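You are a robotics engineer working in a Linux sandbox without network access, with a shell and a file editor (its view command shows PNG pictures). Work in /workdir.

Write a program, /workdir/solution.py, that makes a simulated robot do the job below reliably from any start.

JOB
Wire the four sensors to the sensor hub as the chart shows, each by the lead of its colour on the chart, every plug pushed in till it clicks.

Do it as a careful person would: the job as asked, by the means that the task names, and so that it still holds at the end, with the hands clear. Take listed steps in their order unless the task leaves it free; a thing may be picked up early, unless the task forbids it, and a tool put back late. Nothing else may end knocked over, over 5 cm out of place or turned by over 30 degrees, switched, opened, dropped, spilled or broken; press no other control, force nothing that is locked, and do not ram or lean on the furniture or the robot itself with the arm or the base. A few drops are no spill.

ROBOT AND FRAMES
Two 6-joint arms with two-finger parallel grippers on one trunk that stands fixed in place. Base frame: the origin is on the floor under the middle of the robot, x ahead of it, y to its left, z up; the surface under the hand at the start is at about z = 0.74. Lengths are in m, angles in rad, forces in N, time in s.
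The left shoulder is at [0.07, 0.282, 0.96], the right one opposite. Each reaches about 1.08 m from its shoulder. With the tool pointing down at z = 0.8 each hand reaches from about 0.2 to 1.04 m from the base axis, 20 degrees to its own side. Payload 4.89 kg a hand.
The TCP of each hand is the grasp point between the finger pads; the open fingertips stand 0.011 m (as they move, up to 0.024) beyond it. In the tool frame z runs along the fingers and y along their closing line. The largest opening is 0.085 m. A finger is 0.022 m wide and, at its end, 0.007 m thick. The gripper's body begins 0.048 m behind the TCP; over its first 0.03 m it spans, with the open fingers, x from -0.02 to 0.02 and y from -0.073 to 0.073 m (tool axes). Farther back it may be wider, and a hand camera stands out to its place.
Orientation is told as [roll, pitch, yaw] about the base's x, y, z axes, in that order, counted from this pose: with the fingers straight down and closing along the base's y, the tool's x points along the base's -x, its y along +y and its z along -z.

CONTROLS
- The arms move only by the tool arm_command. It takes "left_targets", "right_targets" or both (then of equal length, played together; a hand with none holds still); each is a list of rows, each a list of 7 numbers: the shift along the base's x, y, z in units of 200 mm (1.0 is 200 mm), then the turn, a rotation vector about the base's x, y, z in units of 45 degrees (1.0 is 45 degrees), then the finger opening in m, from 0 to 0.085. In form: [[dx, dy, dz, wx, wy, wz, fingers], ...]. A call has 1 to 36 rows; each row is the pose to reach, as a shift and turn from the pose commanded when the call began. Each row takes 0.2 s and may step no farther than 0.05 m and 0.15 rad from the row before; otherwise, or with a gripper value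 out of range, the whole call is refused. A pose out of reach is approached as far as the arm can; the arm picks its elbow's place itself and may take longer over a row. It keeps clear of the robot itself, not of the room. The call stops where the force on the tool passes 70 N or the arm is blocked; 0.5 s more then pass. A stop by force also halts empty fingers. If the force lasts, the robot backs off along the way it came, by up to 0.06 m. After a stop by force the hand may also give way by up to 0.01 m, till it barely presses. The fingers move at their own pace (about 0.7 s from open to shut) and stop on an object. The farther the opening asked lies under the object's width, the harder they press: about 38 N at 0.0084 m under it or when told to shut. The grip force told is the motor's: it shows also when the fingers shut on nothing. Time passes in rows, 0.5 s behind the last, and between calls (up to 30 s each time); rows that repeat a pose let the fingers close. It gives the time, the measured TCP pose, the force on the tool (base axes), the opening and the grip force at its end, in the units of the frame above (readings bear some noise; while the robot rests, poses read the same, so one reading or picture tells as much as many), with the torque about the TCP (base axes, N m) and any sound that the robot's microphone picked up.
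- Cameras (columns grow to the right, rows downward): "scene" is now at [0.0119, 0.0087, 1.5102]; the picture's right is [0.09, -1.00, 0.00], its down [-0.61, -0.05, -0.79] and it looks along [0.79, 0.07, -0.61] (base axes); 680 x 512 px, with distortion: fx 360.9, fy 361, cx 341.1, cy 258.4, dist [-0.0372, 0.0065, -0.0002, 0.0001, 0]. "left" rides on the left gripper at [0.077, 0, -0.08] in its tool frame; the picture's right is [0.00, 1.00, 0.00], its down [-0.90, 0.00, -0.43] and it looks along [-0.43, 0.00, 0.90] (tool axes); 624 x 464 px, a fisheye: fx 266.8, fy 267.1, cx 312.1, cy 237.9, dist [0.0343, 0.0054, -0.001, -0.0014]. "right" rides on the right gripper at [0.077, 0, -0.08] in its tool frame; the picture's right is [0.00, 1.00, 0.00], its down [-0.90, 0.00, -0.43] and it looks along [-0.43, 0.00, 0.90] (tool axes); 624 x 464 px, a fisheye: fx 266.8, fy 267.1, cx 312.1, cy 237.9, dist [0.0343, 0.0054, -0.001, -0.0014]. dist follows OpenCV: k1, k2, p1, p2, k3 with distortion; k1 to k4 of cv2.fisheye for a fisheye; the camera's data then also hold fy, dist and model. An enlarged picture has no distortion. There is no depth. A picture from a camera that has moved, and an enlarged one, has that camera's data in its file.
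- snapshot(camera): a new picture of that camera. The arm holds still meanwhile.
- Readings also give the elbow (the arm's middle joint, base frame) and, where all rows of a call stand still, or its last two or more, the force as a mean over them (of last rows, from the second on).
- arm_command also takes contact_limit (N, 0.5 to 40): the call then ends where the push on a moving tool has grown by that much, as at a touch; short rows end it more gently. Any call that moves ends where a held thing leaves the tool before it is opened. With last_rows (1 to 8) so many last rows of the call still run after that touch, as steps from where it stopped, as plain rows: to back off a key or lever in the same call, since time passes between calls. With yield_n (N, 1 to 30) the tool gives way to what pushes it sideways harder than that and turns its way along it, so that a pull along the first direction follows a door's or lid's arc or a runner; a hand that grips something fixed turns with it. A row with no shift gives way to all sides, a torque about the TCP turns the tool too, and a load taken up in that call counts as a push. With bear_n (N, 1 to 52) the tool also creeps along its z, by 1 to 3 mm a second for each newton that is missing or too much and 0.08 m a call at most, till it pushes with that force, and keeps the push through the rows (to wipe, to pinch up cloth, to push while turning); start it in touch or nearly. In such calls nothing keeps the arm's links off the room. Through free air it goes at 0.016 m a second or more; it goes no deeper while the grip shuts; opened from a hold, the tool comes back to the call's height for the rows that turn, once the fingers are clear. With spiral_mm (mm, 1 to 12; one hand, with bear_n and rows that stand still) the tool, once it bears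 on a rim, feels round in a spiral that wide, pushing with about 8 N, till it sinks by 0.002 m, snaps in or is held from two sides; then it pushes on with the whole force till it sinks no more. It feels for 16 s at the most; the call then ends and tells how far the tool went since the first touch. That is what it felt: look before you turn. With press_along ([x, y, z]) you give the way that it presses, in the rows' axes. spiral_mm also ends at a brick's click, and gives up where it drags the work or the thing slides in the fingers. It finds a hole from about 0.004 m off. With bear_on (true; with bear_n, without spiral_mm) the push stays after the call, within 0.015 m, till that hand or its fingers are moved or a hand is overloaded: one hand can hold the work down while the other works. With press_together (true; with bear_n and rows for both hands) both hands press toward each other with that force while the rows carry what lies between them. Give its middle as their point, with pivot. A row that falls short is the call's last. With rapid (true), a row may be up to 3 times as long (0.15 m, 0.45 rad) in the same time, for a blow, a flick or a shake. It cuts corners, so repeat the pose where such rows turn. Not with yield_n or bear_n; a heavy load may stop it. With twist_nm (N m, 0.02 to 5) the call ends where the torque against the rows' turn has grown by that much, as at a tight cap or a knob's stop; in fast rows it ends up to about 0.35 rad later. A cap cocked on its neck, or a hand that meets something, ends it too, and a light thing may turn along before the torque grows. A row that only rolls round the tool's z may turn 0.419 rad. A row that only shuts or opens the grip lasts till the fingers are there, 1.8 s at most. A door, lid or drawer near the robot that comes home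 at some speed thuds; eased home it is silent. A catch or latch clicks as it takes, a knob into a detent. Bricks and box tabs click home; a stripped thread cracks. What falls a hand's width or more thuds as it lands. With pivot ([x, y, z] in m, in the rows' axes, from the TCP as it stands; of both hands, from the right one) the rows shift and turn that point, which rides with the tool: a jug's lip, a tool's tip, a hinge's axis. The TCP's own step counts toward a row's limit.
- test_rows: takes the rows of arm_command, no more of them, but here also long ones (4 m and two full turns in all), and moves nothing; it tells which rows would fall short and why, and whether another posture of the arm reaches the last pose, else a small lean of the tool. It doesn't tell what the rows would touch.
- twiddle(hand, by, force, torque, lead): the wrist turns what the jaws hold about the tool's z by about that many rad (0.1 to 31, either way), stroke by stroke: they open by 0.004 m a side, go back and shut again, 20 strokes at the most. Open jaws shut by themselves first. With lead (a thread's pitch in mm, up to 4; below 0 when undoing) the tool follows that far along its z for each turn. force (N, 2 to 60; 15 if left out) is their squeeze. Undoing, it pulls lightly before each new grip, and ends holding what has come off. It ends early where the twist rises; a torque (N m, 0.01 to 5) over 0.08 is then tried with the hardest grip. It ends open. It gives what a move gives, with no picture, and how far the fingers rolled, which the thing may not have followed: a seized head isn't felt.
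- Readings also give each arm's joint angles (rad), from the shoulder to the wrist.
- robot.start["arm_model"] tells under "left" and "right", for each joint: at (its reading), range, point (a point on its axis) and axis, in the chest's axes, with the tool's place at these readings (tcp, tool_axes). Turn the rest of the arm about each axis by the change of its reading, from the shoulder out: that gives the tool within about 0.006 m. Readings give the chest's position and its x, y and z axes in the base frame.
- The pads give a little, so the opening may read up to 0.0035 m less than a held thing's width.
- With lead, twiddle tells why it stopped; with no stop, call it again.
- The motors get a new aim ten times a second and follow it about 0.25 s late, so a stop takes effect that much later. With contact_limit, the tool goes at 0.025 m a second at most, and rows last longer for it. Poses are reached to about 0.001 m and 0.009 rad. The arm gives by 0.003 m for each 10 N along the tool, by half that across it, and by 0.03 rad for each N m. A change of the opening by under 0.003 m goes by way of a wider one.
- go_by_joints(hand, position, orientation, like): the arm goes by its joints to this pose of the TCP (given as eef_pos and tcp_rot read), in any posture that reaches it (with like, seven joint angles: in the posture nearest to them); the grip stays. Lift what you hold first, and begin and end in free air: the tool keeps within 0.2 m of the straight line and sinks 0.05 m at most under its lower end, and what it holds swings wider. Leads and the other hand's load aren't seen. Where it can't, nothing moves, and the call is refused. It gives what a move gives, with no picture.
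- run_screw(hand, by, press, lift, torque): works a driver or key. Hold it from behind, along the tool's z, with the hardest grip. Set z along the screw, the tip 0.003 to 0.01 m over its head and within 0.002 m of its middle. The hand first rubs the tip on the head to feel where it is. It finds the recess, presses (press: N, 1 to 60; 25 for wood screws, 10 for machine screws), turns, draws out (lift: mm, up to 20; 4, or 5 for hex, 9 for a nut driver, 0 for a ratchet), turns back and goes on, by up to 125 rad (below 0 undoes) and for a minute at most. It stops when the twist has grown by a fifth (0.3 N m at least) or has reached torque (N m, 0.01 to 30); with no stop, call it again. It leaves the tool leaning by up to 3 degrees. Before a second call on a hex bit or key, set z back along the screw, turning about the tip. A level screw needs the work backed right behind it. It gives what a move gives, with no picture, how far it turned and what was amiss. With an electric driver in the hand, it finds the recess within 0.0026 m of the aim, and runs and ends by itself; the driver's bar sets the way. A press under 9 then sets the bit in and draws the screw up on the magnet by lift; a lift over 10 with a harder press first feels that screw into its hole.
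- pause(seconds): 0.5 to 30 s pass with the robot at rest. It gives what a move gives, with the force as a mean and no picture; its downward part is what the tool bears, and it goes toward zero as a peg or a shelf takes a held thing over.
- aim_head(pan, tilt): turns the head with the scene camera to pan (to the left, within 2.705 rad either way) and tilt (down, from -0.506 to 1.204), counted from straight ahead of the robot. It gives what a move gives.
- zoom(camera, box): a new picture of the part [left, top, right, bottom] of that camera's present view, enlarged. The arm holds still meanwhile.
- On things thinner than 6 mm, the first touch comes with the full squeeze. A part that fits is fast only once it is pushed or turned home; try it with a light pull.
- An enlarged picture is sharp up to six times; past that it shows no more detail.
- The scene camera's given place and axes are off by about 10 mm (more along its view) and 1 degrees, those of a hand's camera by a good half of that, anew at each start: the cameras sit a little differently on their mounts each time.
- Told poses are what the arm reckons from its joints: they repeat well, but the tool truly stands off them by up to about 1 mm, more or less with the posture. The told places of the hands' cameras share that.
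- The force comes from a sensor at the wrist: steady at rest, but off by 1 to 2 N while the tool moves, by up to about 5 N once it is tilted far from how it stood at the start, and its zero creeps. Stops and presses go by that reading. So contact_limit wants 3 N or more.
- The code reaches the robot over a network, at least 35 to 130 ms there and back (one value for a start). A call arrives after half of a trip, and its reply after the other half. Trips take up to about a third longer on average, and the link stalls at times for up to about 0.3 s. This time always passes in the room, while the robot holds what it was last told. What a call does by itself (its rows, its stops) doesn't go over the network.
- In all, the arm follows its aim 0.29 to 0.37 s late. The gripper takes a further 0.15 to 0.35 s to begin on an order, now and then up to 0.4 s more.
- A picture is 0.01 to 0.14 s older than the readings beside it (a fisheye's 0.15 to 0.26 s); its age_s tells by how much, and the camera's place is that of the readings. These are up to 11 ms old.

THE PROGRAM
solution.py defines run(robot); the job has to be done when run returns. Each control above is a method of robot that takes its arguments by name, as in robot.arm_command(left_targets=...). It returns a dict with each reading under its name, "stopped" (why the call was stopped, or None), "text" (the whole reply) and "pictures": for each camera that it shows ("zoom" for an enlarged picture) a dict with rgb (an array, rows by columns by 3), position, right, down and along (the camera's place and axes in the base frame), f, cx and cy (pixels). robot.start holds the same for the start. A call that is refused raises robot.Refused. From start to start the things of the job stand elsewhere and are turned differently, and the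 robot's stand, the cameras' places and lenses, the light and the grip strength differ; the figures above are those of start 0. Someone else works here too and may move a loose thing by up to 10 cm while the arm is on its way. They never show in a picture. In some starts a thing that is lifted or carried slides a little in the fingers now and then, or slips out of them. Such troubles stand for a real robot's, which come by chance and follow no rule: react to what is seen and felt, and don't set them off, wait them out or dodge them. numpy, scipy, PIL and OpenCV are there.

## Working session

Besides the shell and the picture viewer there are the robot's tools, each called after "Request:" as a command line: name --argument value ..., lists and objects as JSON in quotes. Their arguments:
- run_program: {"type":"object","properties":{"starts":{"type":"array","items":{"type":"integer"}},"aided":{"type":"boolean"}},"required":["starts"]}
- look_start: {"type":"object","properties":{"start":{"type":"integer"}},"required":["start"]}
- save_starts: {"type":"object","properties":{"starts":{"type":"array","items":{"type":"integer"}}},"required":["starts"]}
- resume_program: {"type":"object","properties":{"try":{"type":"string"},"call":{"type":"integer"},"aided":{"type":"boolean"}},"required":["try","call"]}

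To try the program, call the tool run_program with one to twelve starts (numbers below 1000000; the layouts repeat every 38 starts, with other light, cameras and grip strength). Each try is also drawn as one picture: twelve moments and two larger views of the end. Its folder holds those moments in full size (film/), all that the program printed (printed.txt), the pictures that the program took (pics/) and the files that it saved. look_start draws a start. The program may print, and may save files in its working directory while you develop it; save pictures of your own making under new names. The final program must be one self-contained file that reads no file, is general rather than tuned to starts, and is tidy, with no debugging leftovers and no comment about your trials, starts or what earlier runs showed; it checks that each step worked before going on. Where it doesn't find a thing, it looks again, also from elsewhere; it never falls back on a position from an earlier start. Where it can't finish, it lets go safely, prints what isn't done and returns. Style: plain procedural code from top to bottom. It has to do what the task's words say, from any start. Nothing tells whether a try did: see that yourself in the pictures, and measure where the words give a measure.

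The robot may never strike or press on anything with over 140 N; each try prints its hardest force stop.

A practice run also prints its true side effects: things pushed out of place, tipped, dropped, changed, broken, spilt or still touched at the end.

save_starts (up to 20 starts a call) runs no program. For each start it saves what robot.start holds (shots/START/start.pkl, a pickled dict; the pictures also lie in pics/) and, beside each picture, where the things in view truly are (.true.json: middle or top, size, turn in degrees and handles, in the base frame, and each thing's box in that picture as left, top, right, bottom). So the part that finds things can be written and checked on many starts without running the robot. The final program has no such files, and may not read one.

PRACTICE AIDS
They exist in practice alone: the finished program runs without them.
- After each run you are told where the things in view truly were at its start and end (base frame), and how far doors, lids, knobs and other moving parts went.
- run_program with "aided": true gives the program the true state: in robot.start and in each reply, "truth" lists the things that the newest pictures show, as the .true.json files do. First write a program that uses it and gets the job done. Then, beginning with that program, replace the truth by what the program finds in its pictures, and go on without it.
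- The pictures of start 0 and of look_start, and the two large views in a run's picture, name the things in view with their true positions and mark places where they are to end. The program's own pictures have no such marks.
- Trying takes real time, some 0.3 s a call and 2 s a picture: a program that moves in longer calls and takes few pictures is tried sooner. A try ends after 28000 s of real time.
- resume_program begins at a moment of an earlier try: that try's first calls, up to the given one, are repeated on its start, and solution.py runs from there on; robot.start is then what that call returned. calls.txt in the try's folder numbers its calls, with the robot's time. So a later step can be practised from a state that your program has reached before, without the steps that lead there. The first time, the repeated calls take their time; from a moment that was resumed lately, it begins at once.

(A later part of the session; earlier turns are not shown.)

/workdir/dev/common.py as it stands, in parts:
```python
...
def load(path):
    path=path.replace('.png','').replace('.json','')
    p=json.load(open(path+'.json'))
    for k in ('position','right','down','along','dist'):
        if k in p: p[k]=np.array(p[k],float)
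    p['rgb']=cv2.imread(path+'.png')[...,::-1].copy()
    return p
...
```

```bash
cd /workdir && cat dev/p3.py
```

```text
# ---------------------------------------------------------------------------------------------------- the leads

def seated_pose(rail, socket):
    return from_rail(rail, [0.0005 - COLLAR_END, SOCKETS[socket], 0.0]), direction(rail[3])


def colour_for(job, socket):
    return next(colour for colour, sockets in job["wiring"].items() if socket in sockets)


def open_sockets(job, colour):
    return [socket for socket in job["wiring"][colour] if socket not in job["seated"]]


def loose_plugs(job, pictures, rail, middle, half_size):
    """The plugs that lie in a rectangle around `middle` and do not sit in a socket."""
    plugs = []
    for colour in COLOURS:
        found = []
        for picture in pictures:
            fixed = [seated_pose(rail, socket)[0] for socket in job["seated"] if colour_for(job, socket) == colour]
            for score, place, axis in find_plugs(picture, colour, middle, half_size, table_height(rail) + LYING_Z):
                sight = unit(place - picture["position"])
                if all(np.linalg.norm(np.cross(point - place, sight)) > 0.011 for point in fixed):
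                    found.append((score, place, axis))
        plugs += [{"colour": colour, "middle": place, "axis": axis, "picture": max(pictures, key=lambda p: -off_middle(p, place))}
                  for _, place, axis in distinct(found)[:len(open_sockets(job, colour))]]
    return plugs


def off_middle(picture, point):
    return np.abs(project(picture, point) / picture["rgb"].shape[1::-1] - 0.5).max()


def survey(job):
    """Look over the table with the head camera.  Gives the loose plugs, and forgets plugs that left their sockets."""
    rail = job["rail"]["scene"]
    corners = np.array([[x, y, -SOCKET_HEIGHT] for x in (0.08, -0.3) for y in (-0.3, 0.3)])
    pictures = [look(job, "scene", from_rail(rail, corners + [0, y, 0])) for y in (0.25, -0.25)]
    for socket in sorted(job["seated"]):
        middle, axis = seated_pose(rail, socket)
        picture = min(pictures, key=lambda p: off_middle(p, middle))
        points = on_plug(picture, middle, axis, round_plug(np.linspace(-0.008, 0.008, 5), BARREL_RADIUS, (-40, -15, 15, 40)))
        if sample(picture, picture["mask"][colour_for(job, socket)], points).mean() < 0.25:
            job["seated"].remove(socket)
    job["views"] = pictures
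    return loose_plugs(job, pictures, rail, from_rail(rail, [-0.145, 0, 0]), (0.14, 0.56))


def trace_cable(picture, colour, start, heading, rail, length):
    """Follow a cable over the table.  Gives points on it, 8 mm apart, and its headings there."""
    image = cv2.GaussianBlur(picture["mask"][colour], (0, 0), 0.0012 * picture["f"] / np.linalg.norm(start - picture["position"]))
    points, headings, point, gap = [], [], start.copy(), 0
    turns = np.linspace(-0.45, 0.45, 19)
    for _ in range(round(length / 0.008)):
        point[2] = max(point[2] - 0.0012, table_height(rail) + CABLE_RADIUS)
        ahead = point + direction(heading + turns)[:, None] * np.array([0.005, 0.008, 0.011, 0.014, 0.017])[:, None]
        scores = sample(picture, image, ahead).mean(1) - 0.4 * turns ** 2
        heading += turns[scores.argmax()]
        point = point + 0.008 * direction(heading)
        gap = gap + 1 if scores.max() < 0.3 else 0
        if gap > 3:
            break
        if not gap:
            points.append(point.copy())
            headings.append(heading)
    return np.reshape(points, (-1, 3)), np.array(headings)


# ---------------------------------------------------------------------------------------------------- planning

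def gripper_points(opening):
    """Points on the outside of the gripper, in the tool's frame."""
    inner = opening / 2
    points = [*itertools.product((0.06, 0.082, 0.103), (-0.016, 0.016), (-0.115, -0.074)),
              *itertools.product((-0.06, -0.045), (-0.02, 0.0, 0.02), (-0.128, -0.082))]
    for height in np.arange(0.0, 0.1, 0.012):
        outer = np.interp(height, (0.0, 0.008, 0.05, 0.096), (inner + 0.007, inner + 0.014, inner + 0.033, 0.067))
        half = 0.011 if height < 0.04 else 0.02
        across = np.linspace(inner, outer, 2 + int((outer - inner) / 0.016))
        points += itertools.product((-half, 0.0, half), np.r_[across, -across], [FINGERTIP - height])
    return np.array(points)


def fixture_clearance(job, rail, points):
    """How far each group of points keeps from the rail, the chart and the seated plugs."""
    plugs = [((-0.04, SOCKETS[socket] - 0.009, -0.009), (0.0, SOCKETS[socket] + 0.009, 0.009)) for socket in job["seated"]]
    x, y, z = np.moveaxis(to_rail(rail, points).astype(np.float32), -1, 0)
    nearest = np.ones_like(x)
    for (x0, y0, z0), (x1, y1, z1) in FIXTURES + plugs:
        nearest = np.minimum(nearest, np.maximum.reduce([x0 - x, x - x1, y0 - y, y - y1, z0 - z, z - z1]))
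    return nearest.min(-1)


def plug_clearance(plugs, points):
    """How far each group of points keeps from some loose plugs."""
    nearest = np.ones(points.shape[:-2])
    for plug in plugs:
        offsets = points - plug["middle"]
        along = np.clip(offsets @ plug["axis"], -0.008, COLLAR_END)
        nearest = np.minimum(nearest, np.linalg.norm(offsets - along[..., None] * plug["axis"], axis=-1).min(-1) - BARREL_RADIUS)
    return nearest


def spine_of(plug, rail):
    """Places along a plug and the first stretch of its cable: points, headings, radii and lengths from the middle."""
    lengths = np.array([0.012, 0.006, 0.0, -0.006, -0.012, -0.018])
    points = plug["middle"] + lengths[:, None] * plug["axis"]
    heading = heading_of(plug["axis"])
    cable, headings = trace_cable(plug["picture"], plug["colour"], plug["middle"] + RELIEF_END * plug["axis"], heading + np.pi, rail, 0.2)
    return (np.r_[points, cable], np.r_[lengths * 0 + heading, headings - np.pi], np.r_[lengths * 0 + BARREL_RADIUS, headings * 0 + CABLE_RADIUS],
            np.r_[lengths, RELIEF_END - 0.008 * np.arange(1, len(cable) + 1)])


def clutter_image(picture, colour, points, radii):
    """Where the picture shows leads, leaving out the given stretch of the lead of one colour."""
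    own = picture["mask"][colour].copy()
    pixels = np.round(project(picture, points)).astype(int).tolist()
    widths = 2 * (radii + 0.0025) * picture["f"] / np.linalg.norm(points - picture["position"], axis=1)
    for first, second, width in zip(pixels, pixels[1:], widths):
        cv2.line(own, first, second, 0.0, int(width) + 1)
    return np.max([own] + [picture["mask"][other] for other in COLOURS if other != colour], axis=0)


def rate_grasps(job, rail, picture, clutter, others, points, axes, radius, opening):
    """The TCP's places for taking the lead at `points` with the given tool axes, and how awkward each grasp is."""
    corners = np.array([*itertools.product((-0.011, 0.011), (-opening / 2 - 0.007, opening / 2 + 0.007), [FINGERTIP])])
    drop = -(axes[:, 2] @ corners.T).min(1)
    depth = np.maximum((table_height(rail) + drop - points[:, 2]) / -axes[:, 2, 2], FINGERTIP - 0.008)
    positions = points - depth[:, None] * axes[:, :, 2]
    shape = gripper_points(opening)
    body = positions[:, None] + shape @ axes.transpose(0, 2, 1)
    hard = np.minimum(fixture_clearance(job, rail, body), fixture_clearance(job, rail, body - HOVER * axes[:, None, :, 2]))
    soft = plug_clearance(others, body[:, shape[:, 2] > 0.005])
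    cost = 20.0 * (hard < 0.001) + 0.8 * np.clip(1 - hard / 0.006, 0, 1) + 5.0 * (soft < -0.002) + np.clip(0.6 - soft / 0.005, 0, 1)
    cost += 400 * np.maximum(min(0.005, radius) - (FINGERTIP - depth), 0) + 20.0 * (depth > FINGERTIP - 0.0008)
    level = unit(axes.transpose(0, 2, 1)[:, :2] * [1, 1, 0])
    for low, high, height, weight in ((0.0, radius, 2 * radius, 16.0), (radius + 0.002, opening / 2 + 0.008, CABLE_RADIUS, 8.0)):
        across = np.linspace(low, high, 5)
        spots = points[:, None] + np.array([*itertools.product(np.linspace(-0.013, 0.013, 9), np.r_[across, -across])]) @ level
        spots[..., 2] = table_height(rail) + height
        cost += weight * sample(picture, clutter, spots).mean(1)
    return positions, cost


def grasp_choices(job, rail, plug, others, proper):
    """Ways to take a plug, least awkward first.  A proper grasp holds it ready for a socket; any other can move it."""
    points, headings, radii, lengths = spine_of(plug, rail)
    clutter = clutter_image(plug["picture"], plug["colour"], points, radii)
    others = [other for other in others if 0.012 < np.linalg.norm(other["middle"] - plug["middle"]) < 0.3]
    rise = np.arcsin(plug["axis"][2])
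    if proper:
        points, lengths = plug["middle"] + np.outer([0.0, -0.004], plug["axis"]), np.array([0.0, -0.004])
        groups = [((0, 1), (0, -0.2, 0.2, -0.4, 0.4), (LEAN + rise, LEAN + rise + 0.15), np.linspace(-0.3, 0.3, 9), opening) for opening in (0.028, 0.022)]
    else:
        cable = range(8, len(points), 2)
        groups = [(range(6), (0, -0.4, 0.4, np.pi), (0.0,), np.linspace(-0.4, 0.4, 9), opening) for opening in (0.028, 0.022)]
        groups += [(cable, (0, np.pi), (0.0,), (0.0, -0.1, 0.1), 0.014)] * (len(cable) > 0)
    choices = []
    for *values, opening in groups:
        place, twist, lean, roll = np.array([*itertools.product(*values)]).T
        place = place.astype(int)
        axes = tool_axes(headings[place] + twist, np.maximum(lean, 0.0), roll)
        positions, cost = rate_grasps(job, rail, plug["picture"], clutter, others, points[place], axes, radii[place[0]], opening)
        cost += 1.2 * np.abs(np.sin(twist)) + 0.5 * np.abs(roll) + 0.5 * (lean - lean.min()) + 0.2 * (opening == 0.022)
        cost += (40 if proper else 10) * np.abs(lengths[place])
        choices += [{"cost": cost[k], "position": positions[k], "axes": axes[k], "opening": opening, "length": lengths[place[k]],
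                     "point": points[place[k]], "proper": proper} for k in np.flatnonzero(cost < 15)]
    return sorted(choices, key=lambda grasp: grasp["cost"])


def hover_pose(grasp):
    return grasp["position"] - HOVER * grasp["axes"][:, 2], grasp["axes"]


def best_grasp(choices, hand):
    """The first of the choices that the hand can reach."""
    reachable = (grasp for grasp in choices[:150] if in_reach(hand, grasp["position"], grasp["axes"]) and in_reach(hand, *hover_pose(grasp)))
    return next(reachable, {"cost": np.inf})


def hands_for(job, socket):
    axes = tool_axes(job["rail"]["scene"][3], LEAN)
    return [hand for hand in SIDE if in_reach(hand, socket_place(job["rail"][hand], socket) + 0.02 * UP, axes)]


def choose_step(job, plugs):
    """The plug to take next, the hand for it, the socket it is meant for, and a first grasp."""
    rail, steps = job["rail"]["scene"], []
    for plug in plugs:
        proper, others = (grasp_choices(job, rail, plug, plugs, kind) for kind in (True, False))
        sockets = open_sockets(job, plug["colour"])
        place = to_rail(rail, plug["middle"])
        setbacks = sum(colour == plug["colour"] and np.linalg.norm(spot - plug["middle"]) < 0.025 for colour, spot in job["setbacks"])
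        for hand, socket in itertools.product(SIDE, sockets):
            grasp = best_grasp(proper, hand)
            if hand not in hands_for(job, socket) or grasp["cost"] + 0.5 * setbacks > AWKWARD:
                grasp = best_grasp(others, hand)
            cost = grasp["cost"] + 3.0 * (not grasp.get("proper")) + setbacks - 0.3 * SIDE[hand] * (place[1] + SOCKETS[socket])
            if len(sockets) == 2:
                partners = [to_rail(rail, other["middle"])[0] for other in plugs if other["colour"] == plug["colour"]]
                cost += 2.5 + 3.5 * (socket in PORTS) - 8 * max(partners) + 2 * (place[0] - min(partners))
            steps.append((cost, plug, hand, socket, grasp))
    cost, *step = min(steps, key=lambda step: step[0], default=[np.inf])
    return step if np.isfinite(cost) else None


def choose_resting_pose(job, hand, plug, grasp, plugs, socket):
    """The tool pose that lays a held lead down with its plug in the clear, in reach of a hand that serves the socket."""
    rail = job["rail"]["scene"]
    limp = grasp["length"] < RELIEF_END
    turns = (0.0,) if limp else (0.0, -0.5, 0.5, -1.0, 1.0, -1.6, 1.6)
    x, y, turn = np.array([*itertools.product(np.arange(-0.17, -0.07, 0.015), np.arange(-0.3, 0.31, 0.02), turns)]).T
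    middles = from_rail(rail, np.stack([x, y, 0 * x + LYING_Z - SOCKET_HEIGHT], -1))
    axes = tool_axes(heading_of(plug["axis"]) + turn, LEAN)
    others = [other for other in plugs if np.linalg.norm(other["middle"] - plug["middle"]) > 0.012]
    positions, cost = np.zeros_like(middles), np.zeros(len(x))
    for picture, part in zip(job["views"], (y > 0, y <= 0)):
        points, _, radii, _ = spine_of(dict(plug, picture=picture), rail)
        clutter = clutter_image(picture, plug["colour"], points, radii)
        positions[part], cost[part] = rate_grasps(job, rail, picture, clutter, others, middles[part], axes[part], BARREL_RADIUS, 0.04)
    shift = np.linalg.norm(middles - plug["middle"], axis=1)
    for seated in job["seated"]:
        cost += np.clip(1.5 - np.abs(y - SOCKETS[seated]) / 0.05, 0, 1) * np.clip((x + 0.17) / 0.04, 0, 1.5)
    cost += 6 * shift + 2.0 * (shift < 0.035) + 0.3 * np.abs(turn) + 0.3 * np.abs(wrap(heading_of(plug["axis"]) + turn - rail[3]))
    for k in np.argsort(cost):
        spin = Rotation.from_euler("z", turn[k]).as_matrix()
        pose = middles[k] + spin @ (grasp["position"] - plug["middle"]), spin @ grasp["axes"]
        pose[0][2] = grasp["position"][2] - max(grasp["point"][2] - table_height(rail) - LYING_Z - 0.002, 0)
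        spare = [positions[k] - 0.04 * SIDE[taker] * np.array([0, 1, 0]) for taker in SIDE]
        if (in_reach(hand, *pose) and fixture_clearance(job, rail, pose[0] + gripper_points(0.03) @ pose[1].T) > 0.005
                and any(in_reach(taker, place, axes[k]) for taker, place in zip(SIDE, spare) if taker in hands_for(job, socket))):
            return pose
    return grasp["position"], grasp["axes"]


# ---------------------------------------------------------------------------------------------------- handling

def look_from_above(job, hand, point, radius):
    """Bring the hand's camera over a point of the table.  Gives its picture, or None where it cannot get there."""
    rail = job["rail"][hand]
    now = heading_of(-hand_pose(job, hand)[1][:, 0])
    for elevation, turn in itertools.product((1.5, 1.3, 1.1), (0.0, -0.8, 0.8, -1.6, 1.6, 2.4)):
        position, axes = camera_pose(point, now + SIDE[hand] * turn, 1.55 - elevation, elevation, 0.25)
        if in_reach(hand, position, axes) and fixture_clearance(job, rail, position + gripper_points(WIDE_OPEN) @ axes.T) > 0.012:
            if move(job, hand, [(position, axes)], WIDE_OPEN, rest=2):
                return look(job, hand, point + radius * direction(np.arange(8) * np.pi / 4))
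    return None


def look_closely(job, hand, plug, plugs, socket):
    """Measure a plug with the hand's camera.  Gives it, all loose plugs and the best grasp for it, or None."""
    rail = job["rail"][hand]
    for _ in range(3):
        picture, expected = look_from_above(job, hand, plug["middle"], 0.13), plug["middle"]
        near = loose_plugs(job, [picture], rail, expected, (0.12, 0.12)) if picture else []
        same = [other for other in near if other["colour"] == plug["colour"]]
        if not same:
            return None
        plug = min(same, key=lambda other: np.linalg.norm(other["middle"] - expected))
        if np.linalg.norm(plug["middle"] - expected) < 0.04:
            break
    plug["middle"], plug["axis"], _ = fit_plug(picture, plug["colour"], plug["middle"], plug["axis"], np.array([0.003, 0.003, 0.0015, 0.06, 0.06, 0.1]))
    plugs = near + [other for other in plugs if np.abs(other["middle"] - expected).max() > 0.11]
    grasp = best_grasp(grasp_choices(job, rail, plug, plugs, True), hand)
    if hand not in hands_for(job, socket) or grasp["cost"] > AWKWARD:
        grasp = best_grasp(grasp_choices(job, rail, plug, plugs, False), hand)
    return (plug, plugs, grasp) if np.isfinite(grasp["cost"]) else None


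def grip(job, hand, opening):
    """Shut or open the fingers where the hand stands.  Gives the opening that they reach."""
    take_note(job, job["robot"].arm_command(**{hand + "_targets": [[0.0] * 6 + [opening]]}))
    return job["now"][hand + "_opening"]


def withdraw(job, hand, opening):
    """Let go and draw the fingers back along their length."""
    grip(job, hand, opening)
    position, axes = hand_pose(job, hand)
    move(job, hand, [(position - 0.03 * axes[:, 2], axes), (position - 0.09 * axes[:, 2], axes)], opening, step=0.025, rest=1)


def take(job, hand, grasp):
    """Go down around the lead till the fingertips touch, and shut.  Tells whether the fingers hold what they should."""
    position, axes, opening = grasp["position"], grasp["axes"], grasp["opening"]
    if not move(job, hand, [hover_pose(grasp), (position - 0.02 * axes[:, 2], axes)], opening, step=0.025, rest=1):
        return False
    move(job, hand, [(position + 0.003 * axes[:, 2], axes)], opening, step=0.004, contact_limit=3.5)
    short = (position - hand_pose(job, hand)[0]) @ axes[:, 2]
    if short > 0.0055:
        return False
    thin = grasp["length"] < RELIEF_END
    move(job, hand, [(position - (short + (0.0004 if thin else 0.0012)) * axes[:, 2], axes)], opening)
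    low, high = (0.001, 0.01) if thin else (0.0135, 0.017) if grasp["proper"] else (0.004, 0.018)
    return low < grip(job, hand, SHUT) < high


def holds(job, hand):
    return job["now"][hand + "_opening"] > 0.012


def measure_held(job, hand, colour, held, also=()):
    """Look at the plug in the fingers.  Gives the picture, and the plug's middle and axis in the tool's frame or None."""
    position, axes = hand_pose(job, hand)
    middle, axis = position + axes @ held[0], axes @ held[1]
    frame = [middle + length * axis + side * axes[:, 1] for length in (-0.035, 0.035) for side in (-0.018, 0.018)]
    picture = look(job, hand, [*frame, *also])
    middle, axis, fit = fit_plug(picture, colour, middle, axis, np.array([0.0025, 0.0008, 0.002, 0.02, 0.1, 0.02]), axes, held=True)
    return picture, (((middle - position) @ axes, axis @ axes) if fit > 0.45 else None)


def pose_for(rail, held, pin):
    """The tool pose that holds the plug square to the sockets with the tip of its pin at `pin`."""
    axes = tool_axes(rail[3], np.clip(np.arctan2(held[1][2], -held[1][0]), 0.1, 0.7))
    return pin - axes @ (held[0] + PIN_END * held[1]), axes


def push_home(job, hand, rail, search):
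    """Press the held plug along the sockets' axis, feeling for the hole if asked to.  Tells whether it clicked."""
    del job["sounds"][:]
    options = {"spiral_mm": 5.0} if search else {}
    take_note(job, job["robot"].arm_command(**{hand + "_targets": [[0.0] * 6 + [SHUT]] * 7}, bear_n=22.0,
                                            press_along=direction(rail[3]).tolist(), **options))
    return job["sounds"][-1:] == ["snap"]


def plug_in(job, hand, plug, socket):
    """Carry the held plug to its socket and push it in till it clicks.  Tells whether it did."""
    rail = job["rail"][hand]
    inward, hole = direction(rail[3]), socket_place(rail, socket)
    position, axes = hand_pose(job, hand)
    held = (plug["middle"] - position) @ axes * [1, 0, 1], unit(plug["axis"] @ axes * [1, 0, 1])
    lifted = position - 0.04 * axes[:, 2]
    raised = lifted - inward * max(to_rail(rail, lifted)[0] + 0.07, 0)
    raised[2] = rail[2] + 0.045
    over = pose_for(rail, held, hole - 0.042 * inward + 0.028 * UP)
    if not (move(job, hand, [(lifted, axes), (raised, axes), over], SHUT, step=0.025) and holds(job, hand)):
        return False
    for attempt in range(4):
        if not (move(job, hand, [pose_for(rail, held, hole - 0.03 * inward)], SHUT, step=0.02, rest=2) and holds(job, hand)):
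            return False
        picture, held = measure_held(job, hand, plug["colour"], held, [hole + 0.014 * UP])
        if held is None:
            return False
        pixel = find_circle(picture, rail, hole, HOLE_RADIUS, 0.003)
        aim = hole if pixel is None else on_plane(picture, pixel, hole, inward)
        if not move(job, hand, [pose_for(rail, held, aim - gap * inward) for gap in (0.02, 0.003)], SHUT, step=0.01, rest=1):
            return False
        if push_home(job, hand, rail, search=attempt % 2 == 1):
            return True
        position, axes = hand_pose(job, hand)
        move(job, hand, [(position - 0.015 * inward, axes)], SHUT, step=0.005)
    return False


def lay_down(job, hand, pose, lift):
    """Carry what the hand holds to a pose on the table, `lift` above it on the way, and let go."""
    position, axes = hand_pose(job, hand)
    way = [(position - 0.004 * axes[:, 2], axes), (pose[0] + (lift + 0.004) * UP, pose[1])]
    move(job, hand, way, SHUT, step=0.015)
    position, axes = hand_pose(job, hand)
    move(job, hand, [(np.r_[position[:2], pose[0][2] + 0.001], axes)], SHUT, step=0.005, contact_limit=4.0)
    withdraw(job, hand, 0.026)


def wire_one_plug(job, plugs, plug, hand, socket, grasp):
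    """Take a plug and seat it, or first move it to where it can be taken properly."""
    seen = look_closely(job, hand, plug, plugs, socket)
    job["setbacks"].append((plug["colour"], plug["middle"]))
    if seen is None:
        return
    plug, plugs, grasp = seen
    resting = choose_resting_pose(job, hand, plug, grasp, plugs, socket)
    if not take(job, hand, grasp):
        withdraw(job, hand, grasp["opening"])
    elif not grasp["proper"]:
        lay_down(job, hand, resting, 0.006)
    elif plug_in(job, hand, plug, socket):
        job["seated"].add(socket)
        withdraw(job, hand, RELEASE_OPEN)
    elif holds(job, hand):
        lay_down(job, hand, resting, 0.05)
    else:
        withdraw(job, hand, RELEASE_OPEN)


def run(robot):
    job = {"robot": robot, "now": robot.start, "sounds": [], "rail": {}, "seated": set(), "setbacks": [],
           "fix": {camera: np.zeros(6) for camera in ("scene", "left", "right")}}
    for hand in SIDE:
        park(job, hand)
    job["wiring"] = find_rail_and_chart(job)
    if job["wiring"] is None:
        print("Not done: nothing is wired, because the hub or the chart could not be made out.")
        return
    if not all([calibrate_hand(job, hand) for hand in SIDE]):
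        print("Not done: nothing is wired, because a hand's camera could not make out the sockets.")
        return
    rail = (job["rail"]["left"] + job["rail"]["right"]) / 2
    job["rail"]["scene"], job["fix"]["scene"], _ = fit_rail(job["head sightings"], rail, [1e-4] * 4, [0.008, 0.012])

    for _ in range(MOST_STEPS):
        plugs = survey(job)
        step = choose_step(job, plugs)
        if step is None:
            break
        wire_one_plug(job, plugs, *step)
        park(job, step[1])

    for colour in COLOURS:
        for socket in open_sockets(job, colour):
            print("Not done: the %s lead is not plugged into %s." % (colour, socket))
```

```bash
cd /workdir && cat dev/p2.py && cat dev/dbg.py && cat dev/build.sh dev/ed.py dev/sv.py dev/lg.sh dev/common.py
```

```text
# ---------------------------------------------------------------------------------------------------- the chart

def find_bars(picture, rail):
    """The two ends of each lead drawn on the chart, as pixels, by colour."""
    bars = {}
    for colour in COLOURS:
        mask = cv2.morphologyEx(picture["mask"][colour].astype(np.uint8), cv2.MORPH_CLOSE, np.ones((5, 7), np.uint8))
        count, labels, stats, middles = cv2.connectedComponentsWithStats(mask)
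        for k in sorted(range(1, count), key=lambda k: stats[k, cv2.CC_STAT_AREA]):
            if stats[k, cv2.CC_STAT_WIDTH] < 50 or on_plane(picture, middles[k], rail[:3], direction(rail[3]))[2] < rail[2] + 0.05:
                continue
            pixels = np.argwhere(labels == k)[:, ::-1] - middles[k]
            along = np.linalg.svd(pixels, full_matrices=False)[2][0]
            along *= np.sign(along[0])
            lengths, widths = pixels @ along, pixels @ [-along[1], along[0]]
            if 5 < np.ptp(lengths) / (np.ptp(widths) + 1) < 13:
                bars[colour] = middles[k] + np.outer([lengths.min(), lengths.max()], along)
    return bars


def last_glyph(patch):
    """The rightmost dark character of a grey patch, scaled to a standard size, and its aspect; or None."""
    paper, ink = np.percentile(patch, (80, 2))
    stats = cv2.connectedComponentsWithStats((patch < (paper + ink) / 2).astype(np.uint8))[2]
    inner = [box for box in stats[1:, :4] if box[3] > 0.3 * len(patch) and box[2] > 0.15 * box[3] and min(box[:2]) > 0
             and box[0] + box[2] < patch.shape[1] and box[1] + box[3] < len(patch)]
    if not inner or paper < 1.3 * ink:
        return None
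    x, y, width, height = max(inner, key=lambda box: box[0])
    glyph = cv2.resize(patch[y:y + height, x:x + width], (14, 24), interpolation=cv2.INTER_AREA)
    return unit((glyph - glyph.mean()).ravel()), width / height


def read_chart(picture, hub_picture, rail):
    """For each colour of lead the hub port and the sensor that the chart gives it, or None.

    A sensor is known by the colour of its symbol, and a port's number by its likeness to the numbers on the hub."""
    bars = find_bars(picture, rail)
    if len(bars) < len(COLOURS):
        return None
    order = sorted(bars, key=lambda colour: bars[colour][0, 1])
    flat_ends = np.array([[x, 130.0 * row + 70] for row in range(len(order)) for x in (330, 670)])
    mapping = cv2.findHomography(np.concatenate([bars[colour] for colour in order]), flat_ends)[0]
    if mapping is None:
        return None
    grey, blue, orange = (cv2.warpPerspective(plane, mapping, (940, 540))
                          for plane in (picture["grey"], picture["mask"]["blue"], picture["mask"]["orange"]))
    places = [face_points(rail, socket_place(rail, port) + 0.0215 * UP, 0.013, 0.0125, 0.0003) for port in PORTS]
    numbers = [last_glyph(sample(hub_picture, hub_picture["grey"], points)) for points in places]
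    glyphs = [last_glyph(grey[130 * row + 15:130 * row + 105, 700:895]) for row in range(len(order))]
    if any(glyph is None for glyph in numbers + glyphs):
        return None
    likeness = np.array([[shape @ other - 0.3 * abs(np.log(aspect / other_aspect)) for other, other_aspect in numbers]
                         for shape, aspect in glyphs])
    symbols = []  # for each row, how well its symbol suits the black, blue, grey and orange sensor
    for row in range(len(order)):
        inside = np.s_[130 * row + 45:130 * row + 80, 45:75]
        darkness = 1 - np.median(grey[inside]) / (np.percentile(grey[130 * row:130 * row + 130], 75) + 1)
        colourful = blue[inside].mean() + orange[inside].mean()
        symbols.append([darkness - colourful, blue[inside].mean(), 1 - darkness - colourful, orange[inside].mean()])
    ports, sensors = likeness.argmax(1), np.argmax(symbols, 1)
    if likeness.max(1).min() < 0.7 or len(set(ports)) < len(order) or len(set(sensors)) < len(order):
        return None
    return {colour: (list(PORTS)[port], list(SENSORS)[sensor]) for colour, port, sensor in zip(order, ports, sensors)}


# ---------------------------------------------------------------------------------------------------- seeing plugs

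def on_plug(picture, middle, axis, places):
    """Points of a plug, given as lengths along its axis, toward the camera and to the side."""
    sight = picture["position"] - middle
    facing = unit(sight - dot(sight, axis) * axis)
    frame = np.stack(np.broadcast_arrays(axis, facing, np.cross(axis, facing)), -2)
    return middle[..., None, :] + places @ frame


def round_plug(lengths, radius, degrees):
    return np.array([[t, radius * np.cos(a), radius * np.sin(a)] for t in lengths for a in np.radians(degrees)])


def plug_score(picture, colour, middle, axis):
    """How much the picture looks like a plug of that colour at each given pose: near 1 for a clear one.

    Where a lead of another colour shows, it may hide the plug, so that counts neither way."""
    def shares(places):
        return np.moveaxis(sample(picture, image, on_plug(picture, middle, axis, places)).mean(-2), -1, 0)

    others = np.max([picture["mask"][other] for other in COLOURS if other != colour], axis=0)
    image = cv2.GaussianBlur(np.dstack([picture["mask"][colour], cv2.dilate(others, None)]), (0, 0), 0.8)
    own, hidden = shares(round_plug((-0.008, -0.004, 0.0, 0.004, 0.009), BARREL_RADIUS, (-55, -18, 18, 55)))
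    tail, tail_hidden = shares(round_plug((-0.015, -0.019, -0.023, -0.027), 0.001, (-90, 90)))
    score = 1.3 * np.minimum(own + 0.7 * hidden, np.minimum(2 * own, 1)) + 0.4 * np.minimum(tail + 0.6 * tail_hidden, 1) - 0.7
    for weight, places in ((0.5, round_plug((-0.008, -0.003, 0.003, 0.008), 0.0102, (-90, 90))),
                           (0.2, round_plug((-0.018, -0.022), 0.008, (-90, 90))),
                           (0.4, round_plug((0.0135, 0.017), BARREL_RADIUS, (-50, 0, 50))),
                           (0.2, round_plug((0.024, 0.028), 0.001, (0,)))):
        score -= weight * shares(places)[0]
    return score


def find_plugs(picture, colour, middle, half_size, height):
    """The plugs of a colour that lie at about that height in a rectangle around `middle`: (score, middle, axis)."""
    xs, ys = (np.arange(-half, half, 0.001) for half in half_size)
    points = grid(np.r_[middle[:2], height], np.array([1.0, 0, 0]), np.array([0, 1.0, 0]), xs, ys)
    density = cv2.GaussianBlur(sample(picture, picture["mask"][colour], points), (0, 0), 5.0)
    tops = (density == cv2.dilate(density, np.ones((13, 13), np.uint8))) & (density > 0.42)
    found = []
    for place in points[tops][np.argsort(-density[tops])][:10]:
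        heading, score = 0.0, 0.0
        for shifts, turns in ((np.arange(-3, 4) * 0.003, np.arange(-12, 12) * np.pi / 12), (np.arange(-3, 4) * 0.0008, np.arange(-4, 5) * 0.04)):
            x, y, turn = (v.ravel() for v in np.meshgrid(shifts, shifts, heading + turns))
            places = place + np.stack([x, y, 0 * x], -1)
            scores = plug_score(picture, colour, places, direction(turn))
            place, heading, score = places[scores.argmax()], turn[scores.argmax()], scores.max()
        if score > 0.5:
            found.append((score, place, direction(heading)))
    return distinct(found)


def distinct(plugs):
    """The best of every group of findings that lie on the same spot."""
    kept = []
    for plug in sorted(plugs, key=lambda plug: -plug[0]):
        if all(np.linalg.norm(plug[1] - other[1]) > 0.012 for other in kept):
            kept.append(plug)
    return kept


def plug_outline(picture, middle, axis, held):
    """Points on the outline of a plug's coloured part, and the ways they face.  The fingers hide a held plug's sides."""
    near_side = np.sign(dot(picture["position"] - middle, axis).mean())
    barrel = round_plug(np.linspace(-0.008, 0.009, 7), BARREL_RADIUS, (-90, 90))
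    relief = [round_plug([length], 0.0029 + 0.17 * (length - RELIEF_END), (-90, 90)) for length in (-0.02, -0.018, -0.016)]
    sides = np.zeros((0, 3)) if held else np.concatenate([barrel, *relief])
    front = round_plug([BARREL_END], BARREL_RADIUS, np.linspace(-66, 66, 13))
    back = round_plug([0.002 - BARREL_END], BARREL_RADIUS - 0.002, (-68, -60, -52, -44, -36, 36, 44, 52, 60, 68)) * [1, near_side, 1]
    tangents = np.r_[sides * 0 + [1, 0, 0], np.cross([1, 0, 0], np.r_[front, back])]
    points = on_plug(picture, middle, axis, np.r_[sides, front, back])
    normals = unit(np.cross(on_plug(picture, middle, axis, tangents) - middle[..., None, :], points - picture["position"]))
    normals *= np.sign(dot(normals, points - middle[..., None, :]))
    points[..., -len(back):, :] += 0.002 * normals[..., -len(back):, :]
    return points, normals


def fit_plug(picture, colour, middle, axis, doubts, frame=np.eye(3), held=False):
    """Move a plug's pose till its outline lies on the picture's edges.  Gives the pose and the share of it that fits.

    `doubts` tells how far the pose may be off: along the axes of `frame`, then in turns about them."""
    def pose(x):
        return middle + (x[..., :3] * doubts[:3]) @ frame.T, Rotation.from_rotvec((x[..., 3:] * doubts[3:]) @ frame.T).apply(axis)

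    def misses(x):
        points, normals = plug_outline(picture, *pose(x), held)
        return dot(points - edges, normals)[:, 0]

    def residuals(x):
        scaled = misses(x) / (reach / 6)
        return np.r_[weights * scaled / (1 + scaled ** 2) ** 0.35, x]

    x = np.zeros(6)
    if held:
        trials = np.zeros((33 * 33 * 13, 6))
        trials[:, [0, 2, 4]] = np.stack(np.meshgrid(*[np.linspace(-4, 4, n) for n in (33, 33, 13)]), -1).reshape(-1, 3)
        points, normals = plug_outline(picture, *pose(trials), held)
        inside, outside = (sample(picture, picture["tint"][colour], points + side * 0.0007 * normals) for side in (-1, 1))
        contrast = (inside - outside) / (inside + outside + 0.2 * inside.max() + 1)
        x = trials[np.argmax(contrast.mean(1) - 0.004 * (trials ** 2).sum(1))]
    for reach in (0.0025, 0.0018, 0.0012, 0.0012)[held:]:
        points, normals = plug_outline(picture, *pose(x), held)
        steps = np.arange(-reach - 0.0004, reach + 0.0004, 0.0001)
        profiles = cv2.blur(sample(picture, picture["tint"][colour], points[:, None] + normals[:, None] * steps[:, None]), (3, 1))
        drops = (profiles[:, :-8] - profiles[:, 8:]) / (profiles.max(1, keepdims=True) + 0.25 * profiles.max() + 1)
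        strongest = drops.max(1, keepdims=True)
        share = np.maximum(drops - 0.6 * strongest, 0) * (np.abs(np.arange(drops.shape[1]) - drops.argmax(1)[:, None]) < 7) + 1e-9
        edges = points + normals * (share @ steps[4:-4] / share.sum(1))[:, None]
        weights = np.clip(3 * (strongest[:, 0] - 0.1), 0, 1)
        x = least_squares(residuals, x, max_nfev=12, ftol=1e-3).x
    return *pose(x), np.mean(weights * (np.abs(misses(x)) < 0.0005))


# ======================= development only
import pickle, time, traceback
np.set_printoptions(precision=1, suppress=True, linewidth=220)
_F = open('log.txt', 'w')
_J = {}
def LOG(*a):
    j = _J.get('job')
    print('%6.1f' % (j['now']['time_s'] if j else 0), *a, file=_F, flush=True)
def _r(p):
    return to_rail(_J['job']['rail']['scene'], p) * 1000
def _pl(p):
    return '%s %s h%.0f r%.0f' % (p['colour'], _r(p['middle']).round(), np.degrees(heading_of(p['axis'])), np.degrees(np.arcsin(p['axis'][2])))
def _g(g):
    if 'axes' not in g: return 'none'
    e = np.degrees(Rotation.from_matrix(g['axes'] @ TOOL_DOWN).as_euler('yxz'))
    return '%s c%.2f t%.0f w%.0f lean%.0f roll%.0f h%.0f' % ('PROPER' if g['proper'] else 'move', g['cost'], g['length'] * 1000, g['opening'] * 1000, -e[0], e[1], e[2])
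def _st(h):
    n = _J['job']['now']
    return 'tcp %s F %s op %.1f' % (_r(n[h + '_eef_pos']), np.array(n[h + '_wrist_force']), n[h + '_opening'] * 1000)
def _wrap(name, after):
    f = globals()[name]
    def g(*a, **k):
        if a and isinstance(a[0], dict) and 'robot' in a[0]: _J['job'] = a[0]
        r = f(*a, **k)
        try: after(r, *a, **k)
        except Exception: LOG('logerr', traceback.format_exc())
        return r
    globals()[name] = g
_N = {'pic': 0, 'steps': 0, 'moves': 0, 'pushes': 0, 'bad': []}
def _note(r, job, reply):
    if reply.get('heard'): LOG('   heard', reply['heard'])
    if reply.get('stopped') and 'as much as was asked' not in reply['stopped']: LOG('   STOP', reply['stopped'][:150]); _N['bad'].append('stop@%.0f' % reply['time_s'])
    if 'pop' in str(reply.get('heard')): _N['bad'].append('pop@%.0f' % reply['time_s'])
_wrap('take_note', _note)
_wrap('find_rail_and_chart', lambda r, job: LOG('chart', r))
_wrap('calibrate_hand', lambda r, job, h: LOG('cal', h, r, job['rail'][h] * 1000, job['fix'][h] * 1000))
def _sv(r, job):
    _N['steps'] += 1
    LOG('SURVEY', _N['steps'], 'seated', len(job['seated']), '|', '; '.join(_pl(p) for p in r))
    pickle.dump({k: job[k] for k in ('rail', 'fix', 'wiring', 'seated', 'setbacks')}, open('job%02d.pkl' % _N['steps'], 'wb'))
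    a, b = [p['rgb'][..., ::-1] for p in job['views'][:2]]
    rail = job['rail']['scene']
    G = grid(from_rail(rail, [0, 0, -0.05]), -rail_axes(rail)[:, 1], -rail_axes(rail)[:, 0], np.arange(-0.5, 0.5, 0.001), np.arange(-0.09, 0.33, 0.001))
    a, b = [sample(p, p['rgb'], G)[..., ::-1] for p in job['views'][:2]]
    im = np.ascontiguousarray(np.hstack([a[:, :500], b[:, 500:]]))
    for p in r:
        q, e = [tuple(int(v) for v in (500 - _r(x)[1], 90 - _r(x)[0])) for x in (p['middle'], p['middle'] + 0.04 * p['axis'])]
        cv2.line(im, q, e, (255, 255, 255), 1)
    cv2.imwrite('sv%02d.jpg' % _N['steps'], im)
_wrap('survey', _sv)
_wrap('choose_step', lambda r, job, plugs: LOG(' choose', r and (_pl(r[0]), r[1], r[2], _g(r[3]))))
def _lc(r, job, *a):
    LOG(' close', r and (_pl(r[0]), _g(r[2])))
    if r is None: _N['bad'].append('unseen@%.0f' % job['now']['time_s'])
    else: cv2.imwrite('cl%02d.jpg' % _N['steps'], r[0]['picture']['rgb'][::-1, ::-1, ::-1])
_wrap('look_closely', _lc)
def _tk(r, job, h, g):
    LOG(' take', r, 'short %.1f' % ((g['position'] - hand_pose(job, h)[0]) @ g['axes'][:, 2] * 1000), _st(h))
    if not r: _N['bad'].append('take@%.0f' % job['now']['time_s'])
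_wrap('take', _tk)
def _fp(r, pic, colour, m, a, *x, **k):
    LOG('   fit q%.2f' % r[2], (r[0] - m) * 1000)
_wrap('fit_plug', _fp)
def _mh(r, job, h, colour, held, *a):
    f = lambda q: q and '%s lean %.1f' % (q[0] * 1000, np.degrees(np.arctan2(q[1][2], -q[1][0])))
    LOG('  held', f(held), '->', f(r[1]))
    _N['pic'] += 1; cv2.imwrite('hd%02d_%d.jpg' % (_N['steps'], _N['pic']), r[0]['rgb'][::-1, ::-1, ::-1])
    if 'truth' in job['now']:
        T = job['robot'].snapshot(camera=h)['truth']; p, ax = hand_pose(job, h)
        t = min([t for t in T if 'plug' in t['name']], key=lambda t: np.linalg.norm(np.array(t['centre']) - p))
        est = r[1] and (r[1][0] + 0.0037 * r[1][1]) * 1000
        LOG('  truth centre', (np.array(t['centre']) - p) @ ax * 1000, 'tilt', t['tilt'], 'est', est)
_wrap('measure_held', _mh)
def _fc(r, pic, rail, middle, radius, reach):
    if _N['steps']: LOG('  ring', r is not None and (on_plane(pic, r, middle, direction(rail[3])) - middle) * 1000)
_wrap('find_circle', _fc)
def _ph(r, job, h, *a, **k):
    _N['pushes'] += 1; LOG('  push', r, k, _st(h))
    if not r: _N['bad'].append('push@%.0f' % job['now']['time_s'])
_wrap('push_home', _ph)
def _pi(r, job, h, *a):
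    LOG(' plug_in', r, _st(h))
    if not r: _N['bad'].append(('fail@%.0f' if holds(job, h) else 'slip@%.0f') % job['now']['time_s'])
_wrap('plug_in', _pi)
def _ld(r, job, h, pose, *a):
    _N['moves'] += 1; LOG(' laid at', _r(pose[0]))
_wrap('lay_down', _ld)
_run = run
def run(robot):
    try: _run(robot)
    except Exception:
        LOG(traceback.format_exc()); print(traceback.format_exc()[-600:])
    j = _J['job']
    print('seated', len(j['seated']), 'steps', _N['steps'] - 1, 'moves', _N['moves'], 'pushes', _N['pushes'], 't %.0f' % j['now']['time_s'], *_N['bad'])
cd /workdir
if [ "$1" = final ]; then cat dev/p1.py dev/p2.py dev/p3.py > solution.py; else cat dev/p1.py dev/p2.py dev/p3.py dev/dbg.py > solution.py; fi
python -m py_compile solution.py && wc -l solution.py
def rep(f,a,b,n=1):
    s=open('/workdir/dev/%s.py'%f).read()
    assert s.count(a)>=1,('missing',a[:60])
    assert n==0 or s.count(a)==n,('count',s.count(a),a[:60])
    open('/workdir/dev/%s.py'%f,'w').write(s.replace(a,b))
def fn(f,name,new):
    "replace top-level function"
    import re
    s=open('/workdir/dev/%s.py'%f).read()
    i=s.index('\ndef %s('%name)+1
    m=re.search(r'\n\n\n(?=\S)',s[i:])
    j=i+m.start() if m else len(s.rstrip('\n'))
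    new=new.strip('\n')
    s=s[:i]+new+s[j:] if new else s[:i]+s[j+3:]
    open('/workdir/dev/%s.py'%f,'w').write(s)
import sys; sys.path.insert(0,'/workdir/dev')
from common import *
# usage: sv.py run start[:a-b] ...
fs=[];lab=[]
for a in sys.argv[2:]:
    k,_,r=a.partition(':'); f=sorted(glob.glob('/workdir/runs/%03d_start%s/sv*.jpg'%(int(sys.argv[1]),k)))
    idx=range(len(f))
    if r: idx=[i-1 for p in r.split(',') for i in range(int(p.split('-')[0]),int(p.split('-')[-1])+1) if i<=len(f)]
    fs+=[f[i] for i in idx]; lab+=['%s:%d'%(k,i+1) for i in idx]
sheet(fs,'/workdir/v/a.png',3,620,labels=lab)
# usage: lg.sh run start : compact log
grep -v "fit q\|ring\|heard snap\|cal \|chart\|plug_in True\|truth\|held\|push True" /workdir/runs/$(printf %03d $1)_start$2/log.txt | sed "s/ -4[4-8]\.\]/]/g; s/\. / /g; s/  */ /g; s/'//g; s/ r-\?0\b//g; s/tcp.*op/op/" | cut -c1-${3:-170}
import json, cv2, numpy as np, glob, os
def load(path):
    path=path.replace('.png','').replace('.json','')
    p=json.load(open(path+'.json'))
    for k in ('position','right','down','along','dist'):
        if k in p: p[k]=np.array(p[k],float)
    p['rgb']=cv2.imread(path+'.png')[...,::-1].copy()
    return p
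def ray(p,u,v):
    d=p['right']*(u-p['cx'])/p['f']+p['down']*(v-p['cy'])/p['f']+p['along']
    return d/np.linalg.norm(d)
def onz(p,u,v,z):
    d=ray(p,u,v); return p['position']+d*(z-p['position'][2])/d[2]
def sheet(paths,out,cols=3,w=600,rot=False,labels=None):
    ims=[]
    for k,f in enumerate(paths):
        im=cv2.imread(f) if isinstance(f,str) else f
        if rot: im=im[::-1,::-1]
        im=cv2.resize(im,(w,int(im.shape[0]*w/im.shape[1])),interpolation=cv2.INTER_AREA)
        im=np.ascontiguousarray(im)
        cv2.putText(im,labels[k] if labels else (os.path.basename(f)[:-4] if isinstance(f,str) else str(k)),(4,18),0,0.6,(255,0,255),2)
        ims.append(im)
    h=max(i.shape[0] for i in ims)
    ims=[np.vstack([i,np.zeros((h-i.shape[0],w,3),np.uint8)]) for i in ims]
    while len(ims)%cols: ims.append(ims[0]*0)
    cv2.imwrite(out,np.vstack([np.hstack(ims[k:k+cols]) for k in range(0,len(ims),cols)]))
```

```bash
cd /workdir && python dev/sv.py 10 0:1 1:1 2:1 3:1 24:1 33:1 0:3 0:5 0:9 && ls runs | tail -20 && ls shots | head -50 | tr '\n' ' '
```

```text
004_start0
005_start0
006_start0
007_start0
008_start0
008_start15
008_start24
008_start33
008_start4
008_start9
009_start0
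009_start1
009_start24
009_start33
010_start0
010_start1
010_start2
010_start24
010_start3
010_start33
0 1 10 11 12 13 14 15 16 17 18 19 2 20 21 22 23 24 25 26 27 28 29 3 30 31 32 33 34 35 36 37 4 5 6 7 8 9 
```

View /workdir/v/a.png

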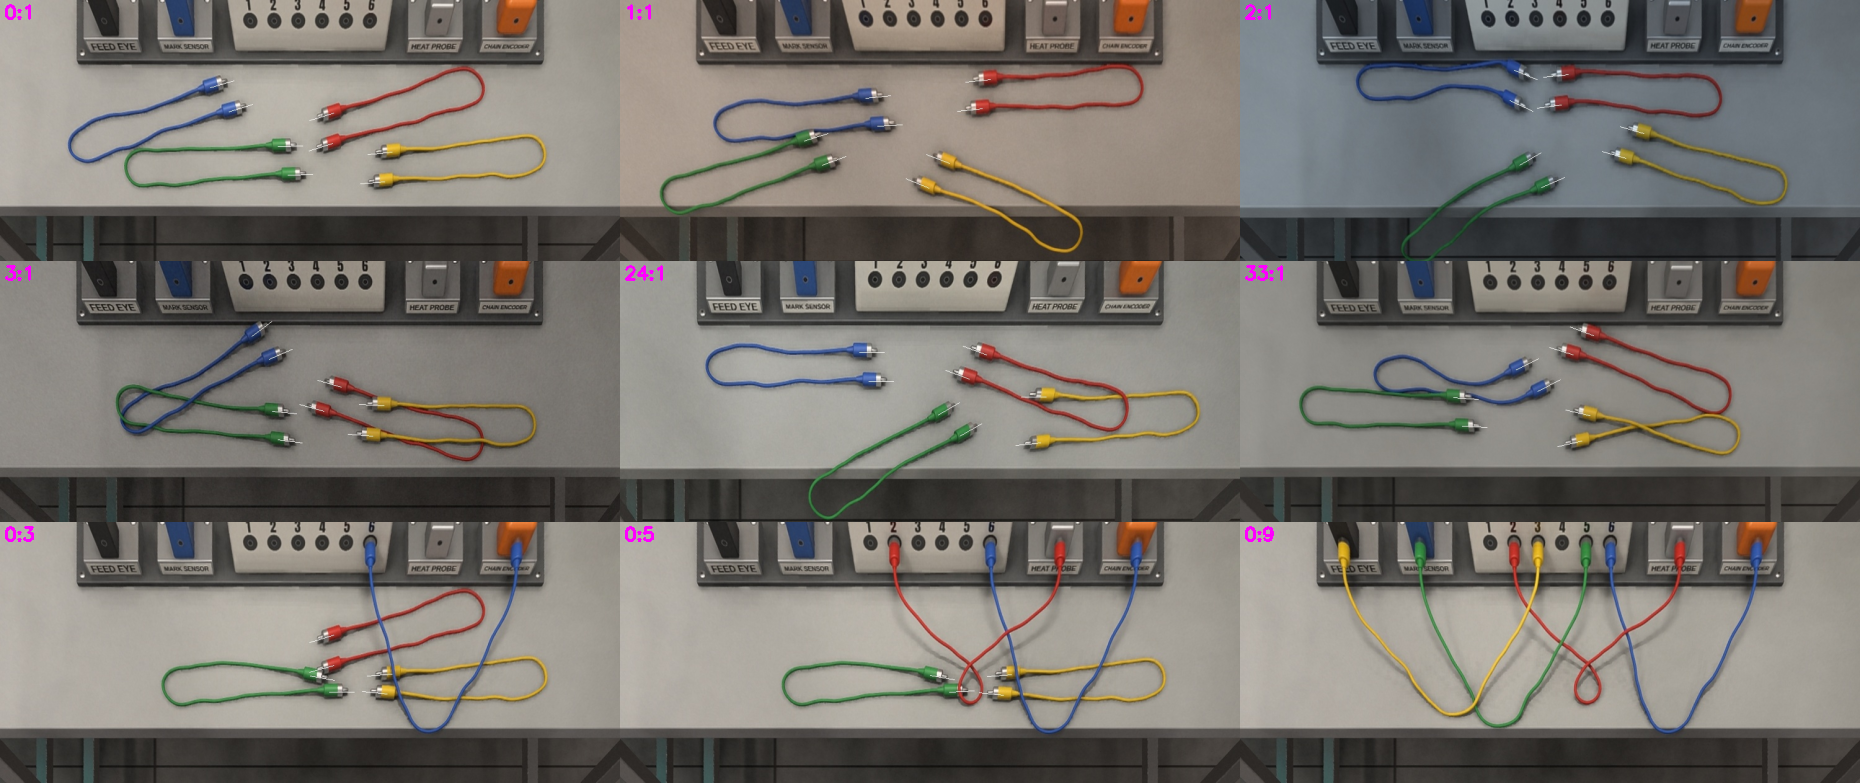

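```bash
cd /workdir && ls shots/2/pics && python -c "
import json
T=json.load(open('shots/2/pics/000_scene.true.json'))
T=T if isinstance(T,list) else T.get('things',T)
for t in T:
    if 'green' in t['name'] or 'table' in t['name'] or 'bench' in t['name']: print(t)
print([t['name'] for t in T])
"; cat dev/t7.py | head -40
```

```text
000_left.json
000_left.png
000_left.true.json
000_right.json
000_right.png
000_right.true.json
000_scene.json
000_scene.png
000_scene.true.json
{'name': 'green lead', 'centre': [0.619, 0.206, 0.722], 'corners': [[0.645, 0.08, 0.748], [0.68, 0.115, 0.748], [0.582, 0.306, 0.692], [0.582, 0.306, 0.692]], 'top_z': 0.748, 'box': [216, 273, 296, 322]}
{'name': 'green plug', 'centre': [0.654, 0.059, 0.748], 'size': [0.016, 0.015, 0.05], 'yaw': -156.0, 'tilt': 90, 'foot_top_z': [0.74, 0.755], 'box': [296, 274, 312, 283]}
{'name': 'green plug', 'centre': [0.691, 0.095, 0.748], 'size': [0.016, 0.015, 0.05], 'yaw': -151.0, 'tilt': 90, 'foot_top_z': [0.74, 0.755], 'box': [284, 266, 300, 274]}
['yellow lead', 'yellow plug', 'yellow plug', 'green lead', 'green plug', 'green plug', 'red lead', 'red plug', 'red plug', 'blue lead', 'blue plug', 'blue plug']
import sys,pickle,time; sys.path.insert(0,'dev')
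from common import *
for f in ('p1','p2','p3'): exec(open('dev/%s.py'%f).read())
np.set_printoptions(precision=1,suppress=True,linewidth=200)
def _g(g):
    if 'axes' not in g: return 'none'
    e = np.degrees(Rotation.from_matrix(g['axes'] @ TOOL_DOWN).as_euler('yxz'))
    return '%s c%.2f t%.0f w%.0f lean%.0f roll%.0f h%.0f' % ('PROPER' if g['proper'] else 'move', g['cost'], g['length'] * 1000, g['opening'] * 1000, -e[0], e[1], e[2])
if __name__=='__main__':
  for k in (9,33):
    d='runs/008_start%d/'%k
    job=pickle.load(open(d+'job.pkl','rb')); rail=job['rail']['scene']
    job.update(seated=set(),setbacks=[],wiring={'yellow': ('hub 3', 'feed eye'), 'green': ('hub 5', 'mark sensor'), 'red': ('hub 2', 'heat probe'), 'blue': ('hub 6', 'chain encoder')})
    fs=sorted(glob.glob(d+'pics/*zoom.png'))
    ps=[add_colours(corrected(load(f),job['fix']['scene'])) for f in fs[-6:-4]][::-1]
    job['views']=ps
    plugs=loose_plugs(job,ps,rail,from_rail(rail,[-0.145,0,0]),(0.14,0.56))
    for p in plugs:
        a,b=[grasp_choices(job,rail,p,plugs,q) for q in (True,False)]
        print(p['colour'],to_rail(rail,p['middle'])[:2]*1000,'%.0f'%np.degrees(heading_of(p['axis'])),[_g(best_grasp(a,h)) for h in SIDE],_g(b[0]) if b else None)
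    t0=time.time(); s=choose_step(job,plugs); print(s[0]['colour'],s[1],s[2],_g(s[3]),time.time()-t0)
    t0=time.time(); r=choose_resting_pose(job,s[1],s[0],s[3],plugs,s[2]); print(to_rail(rail,r[0])*1000,time.time()-t0)
```

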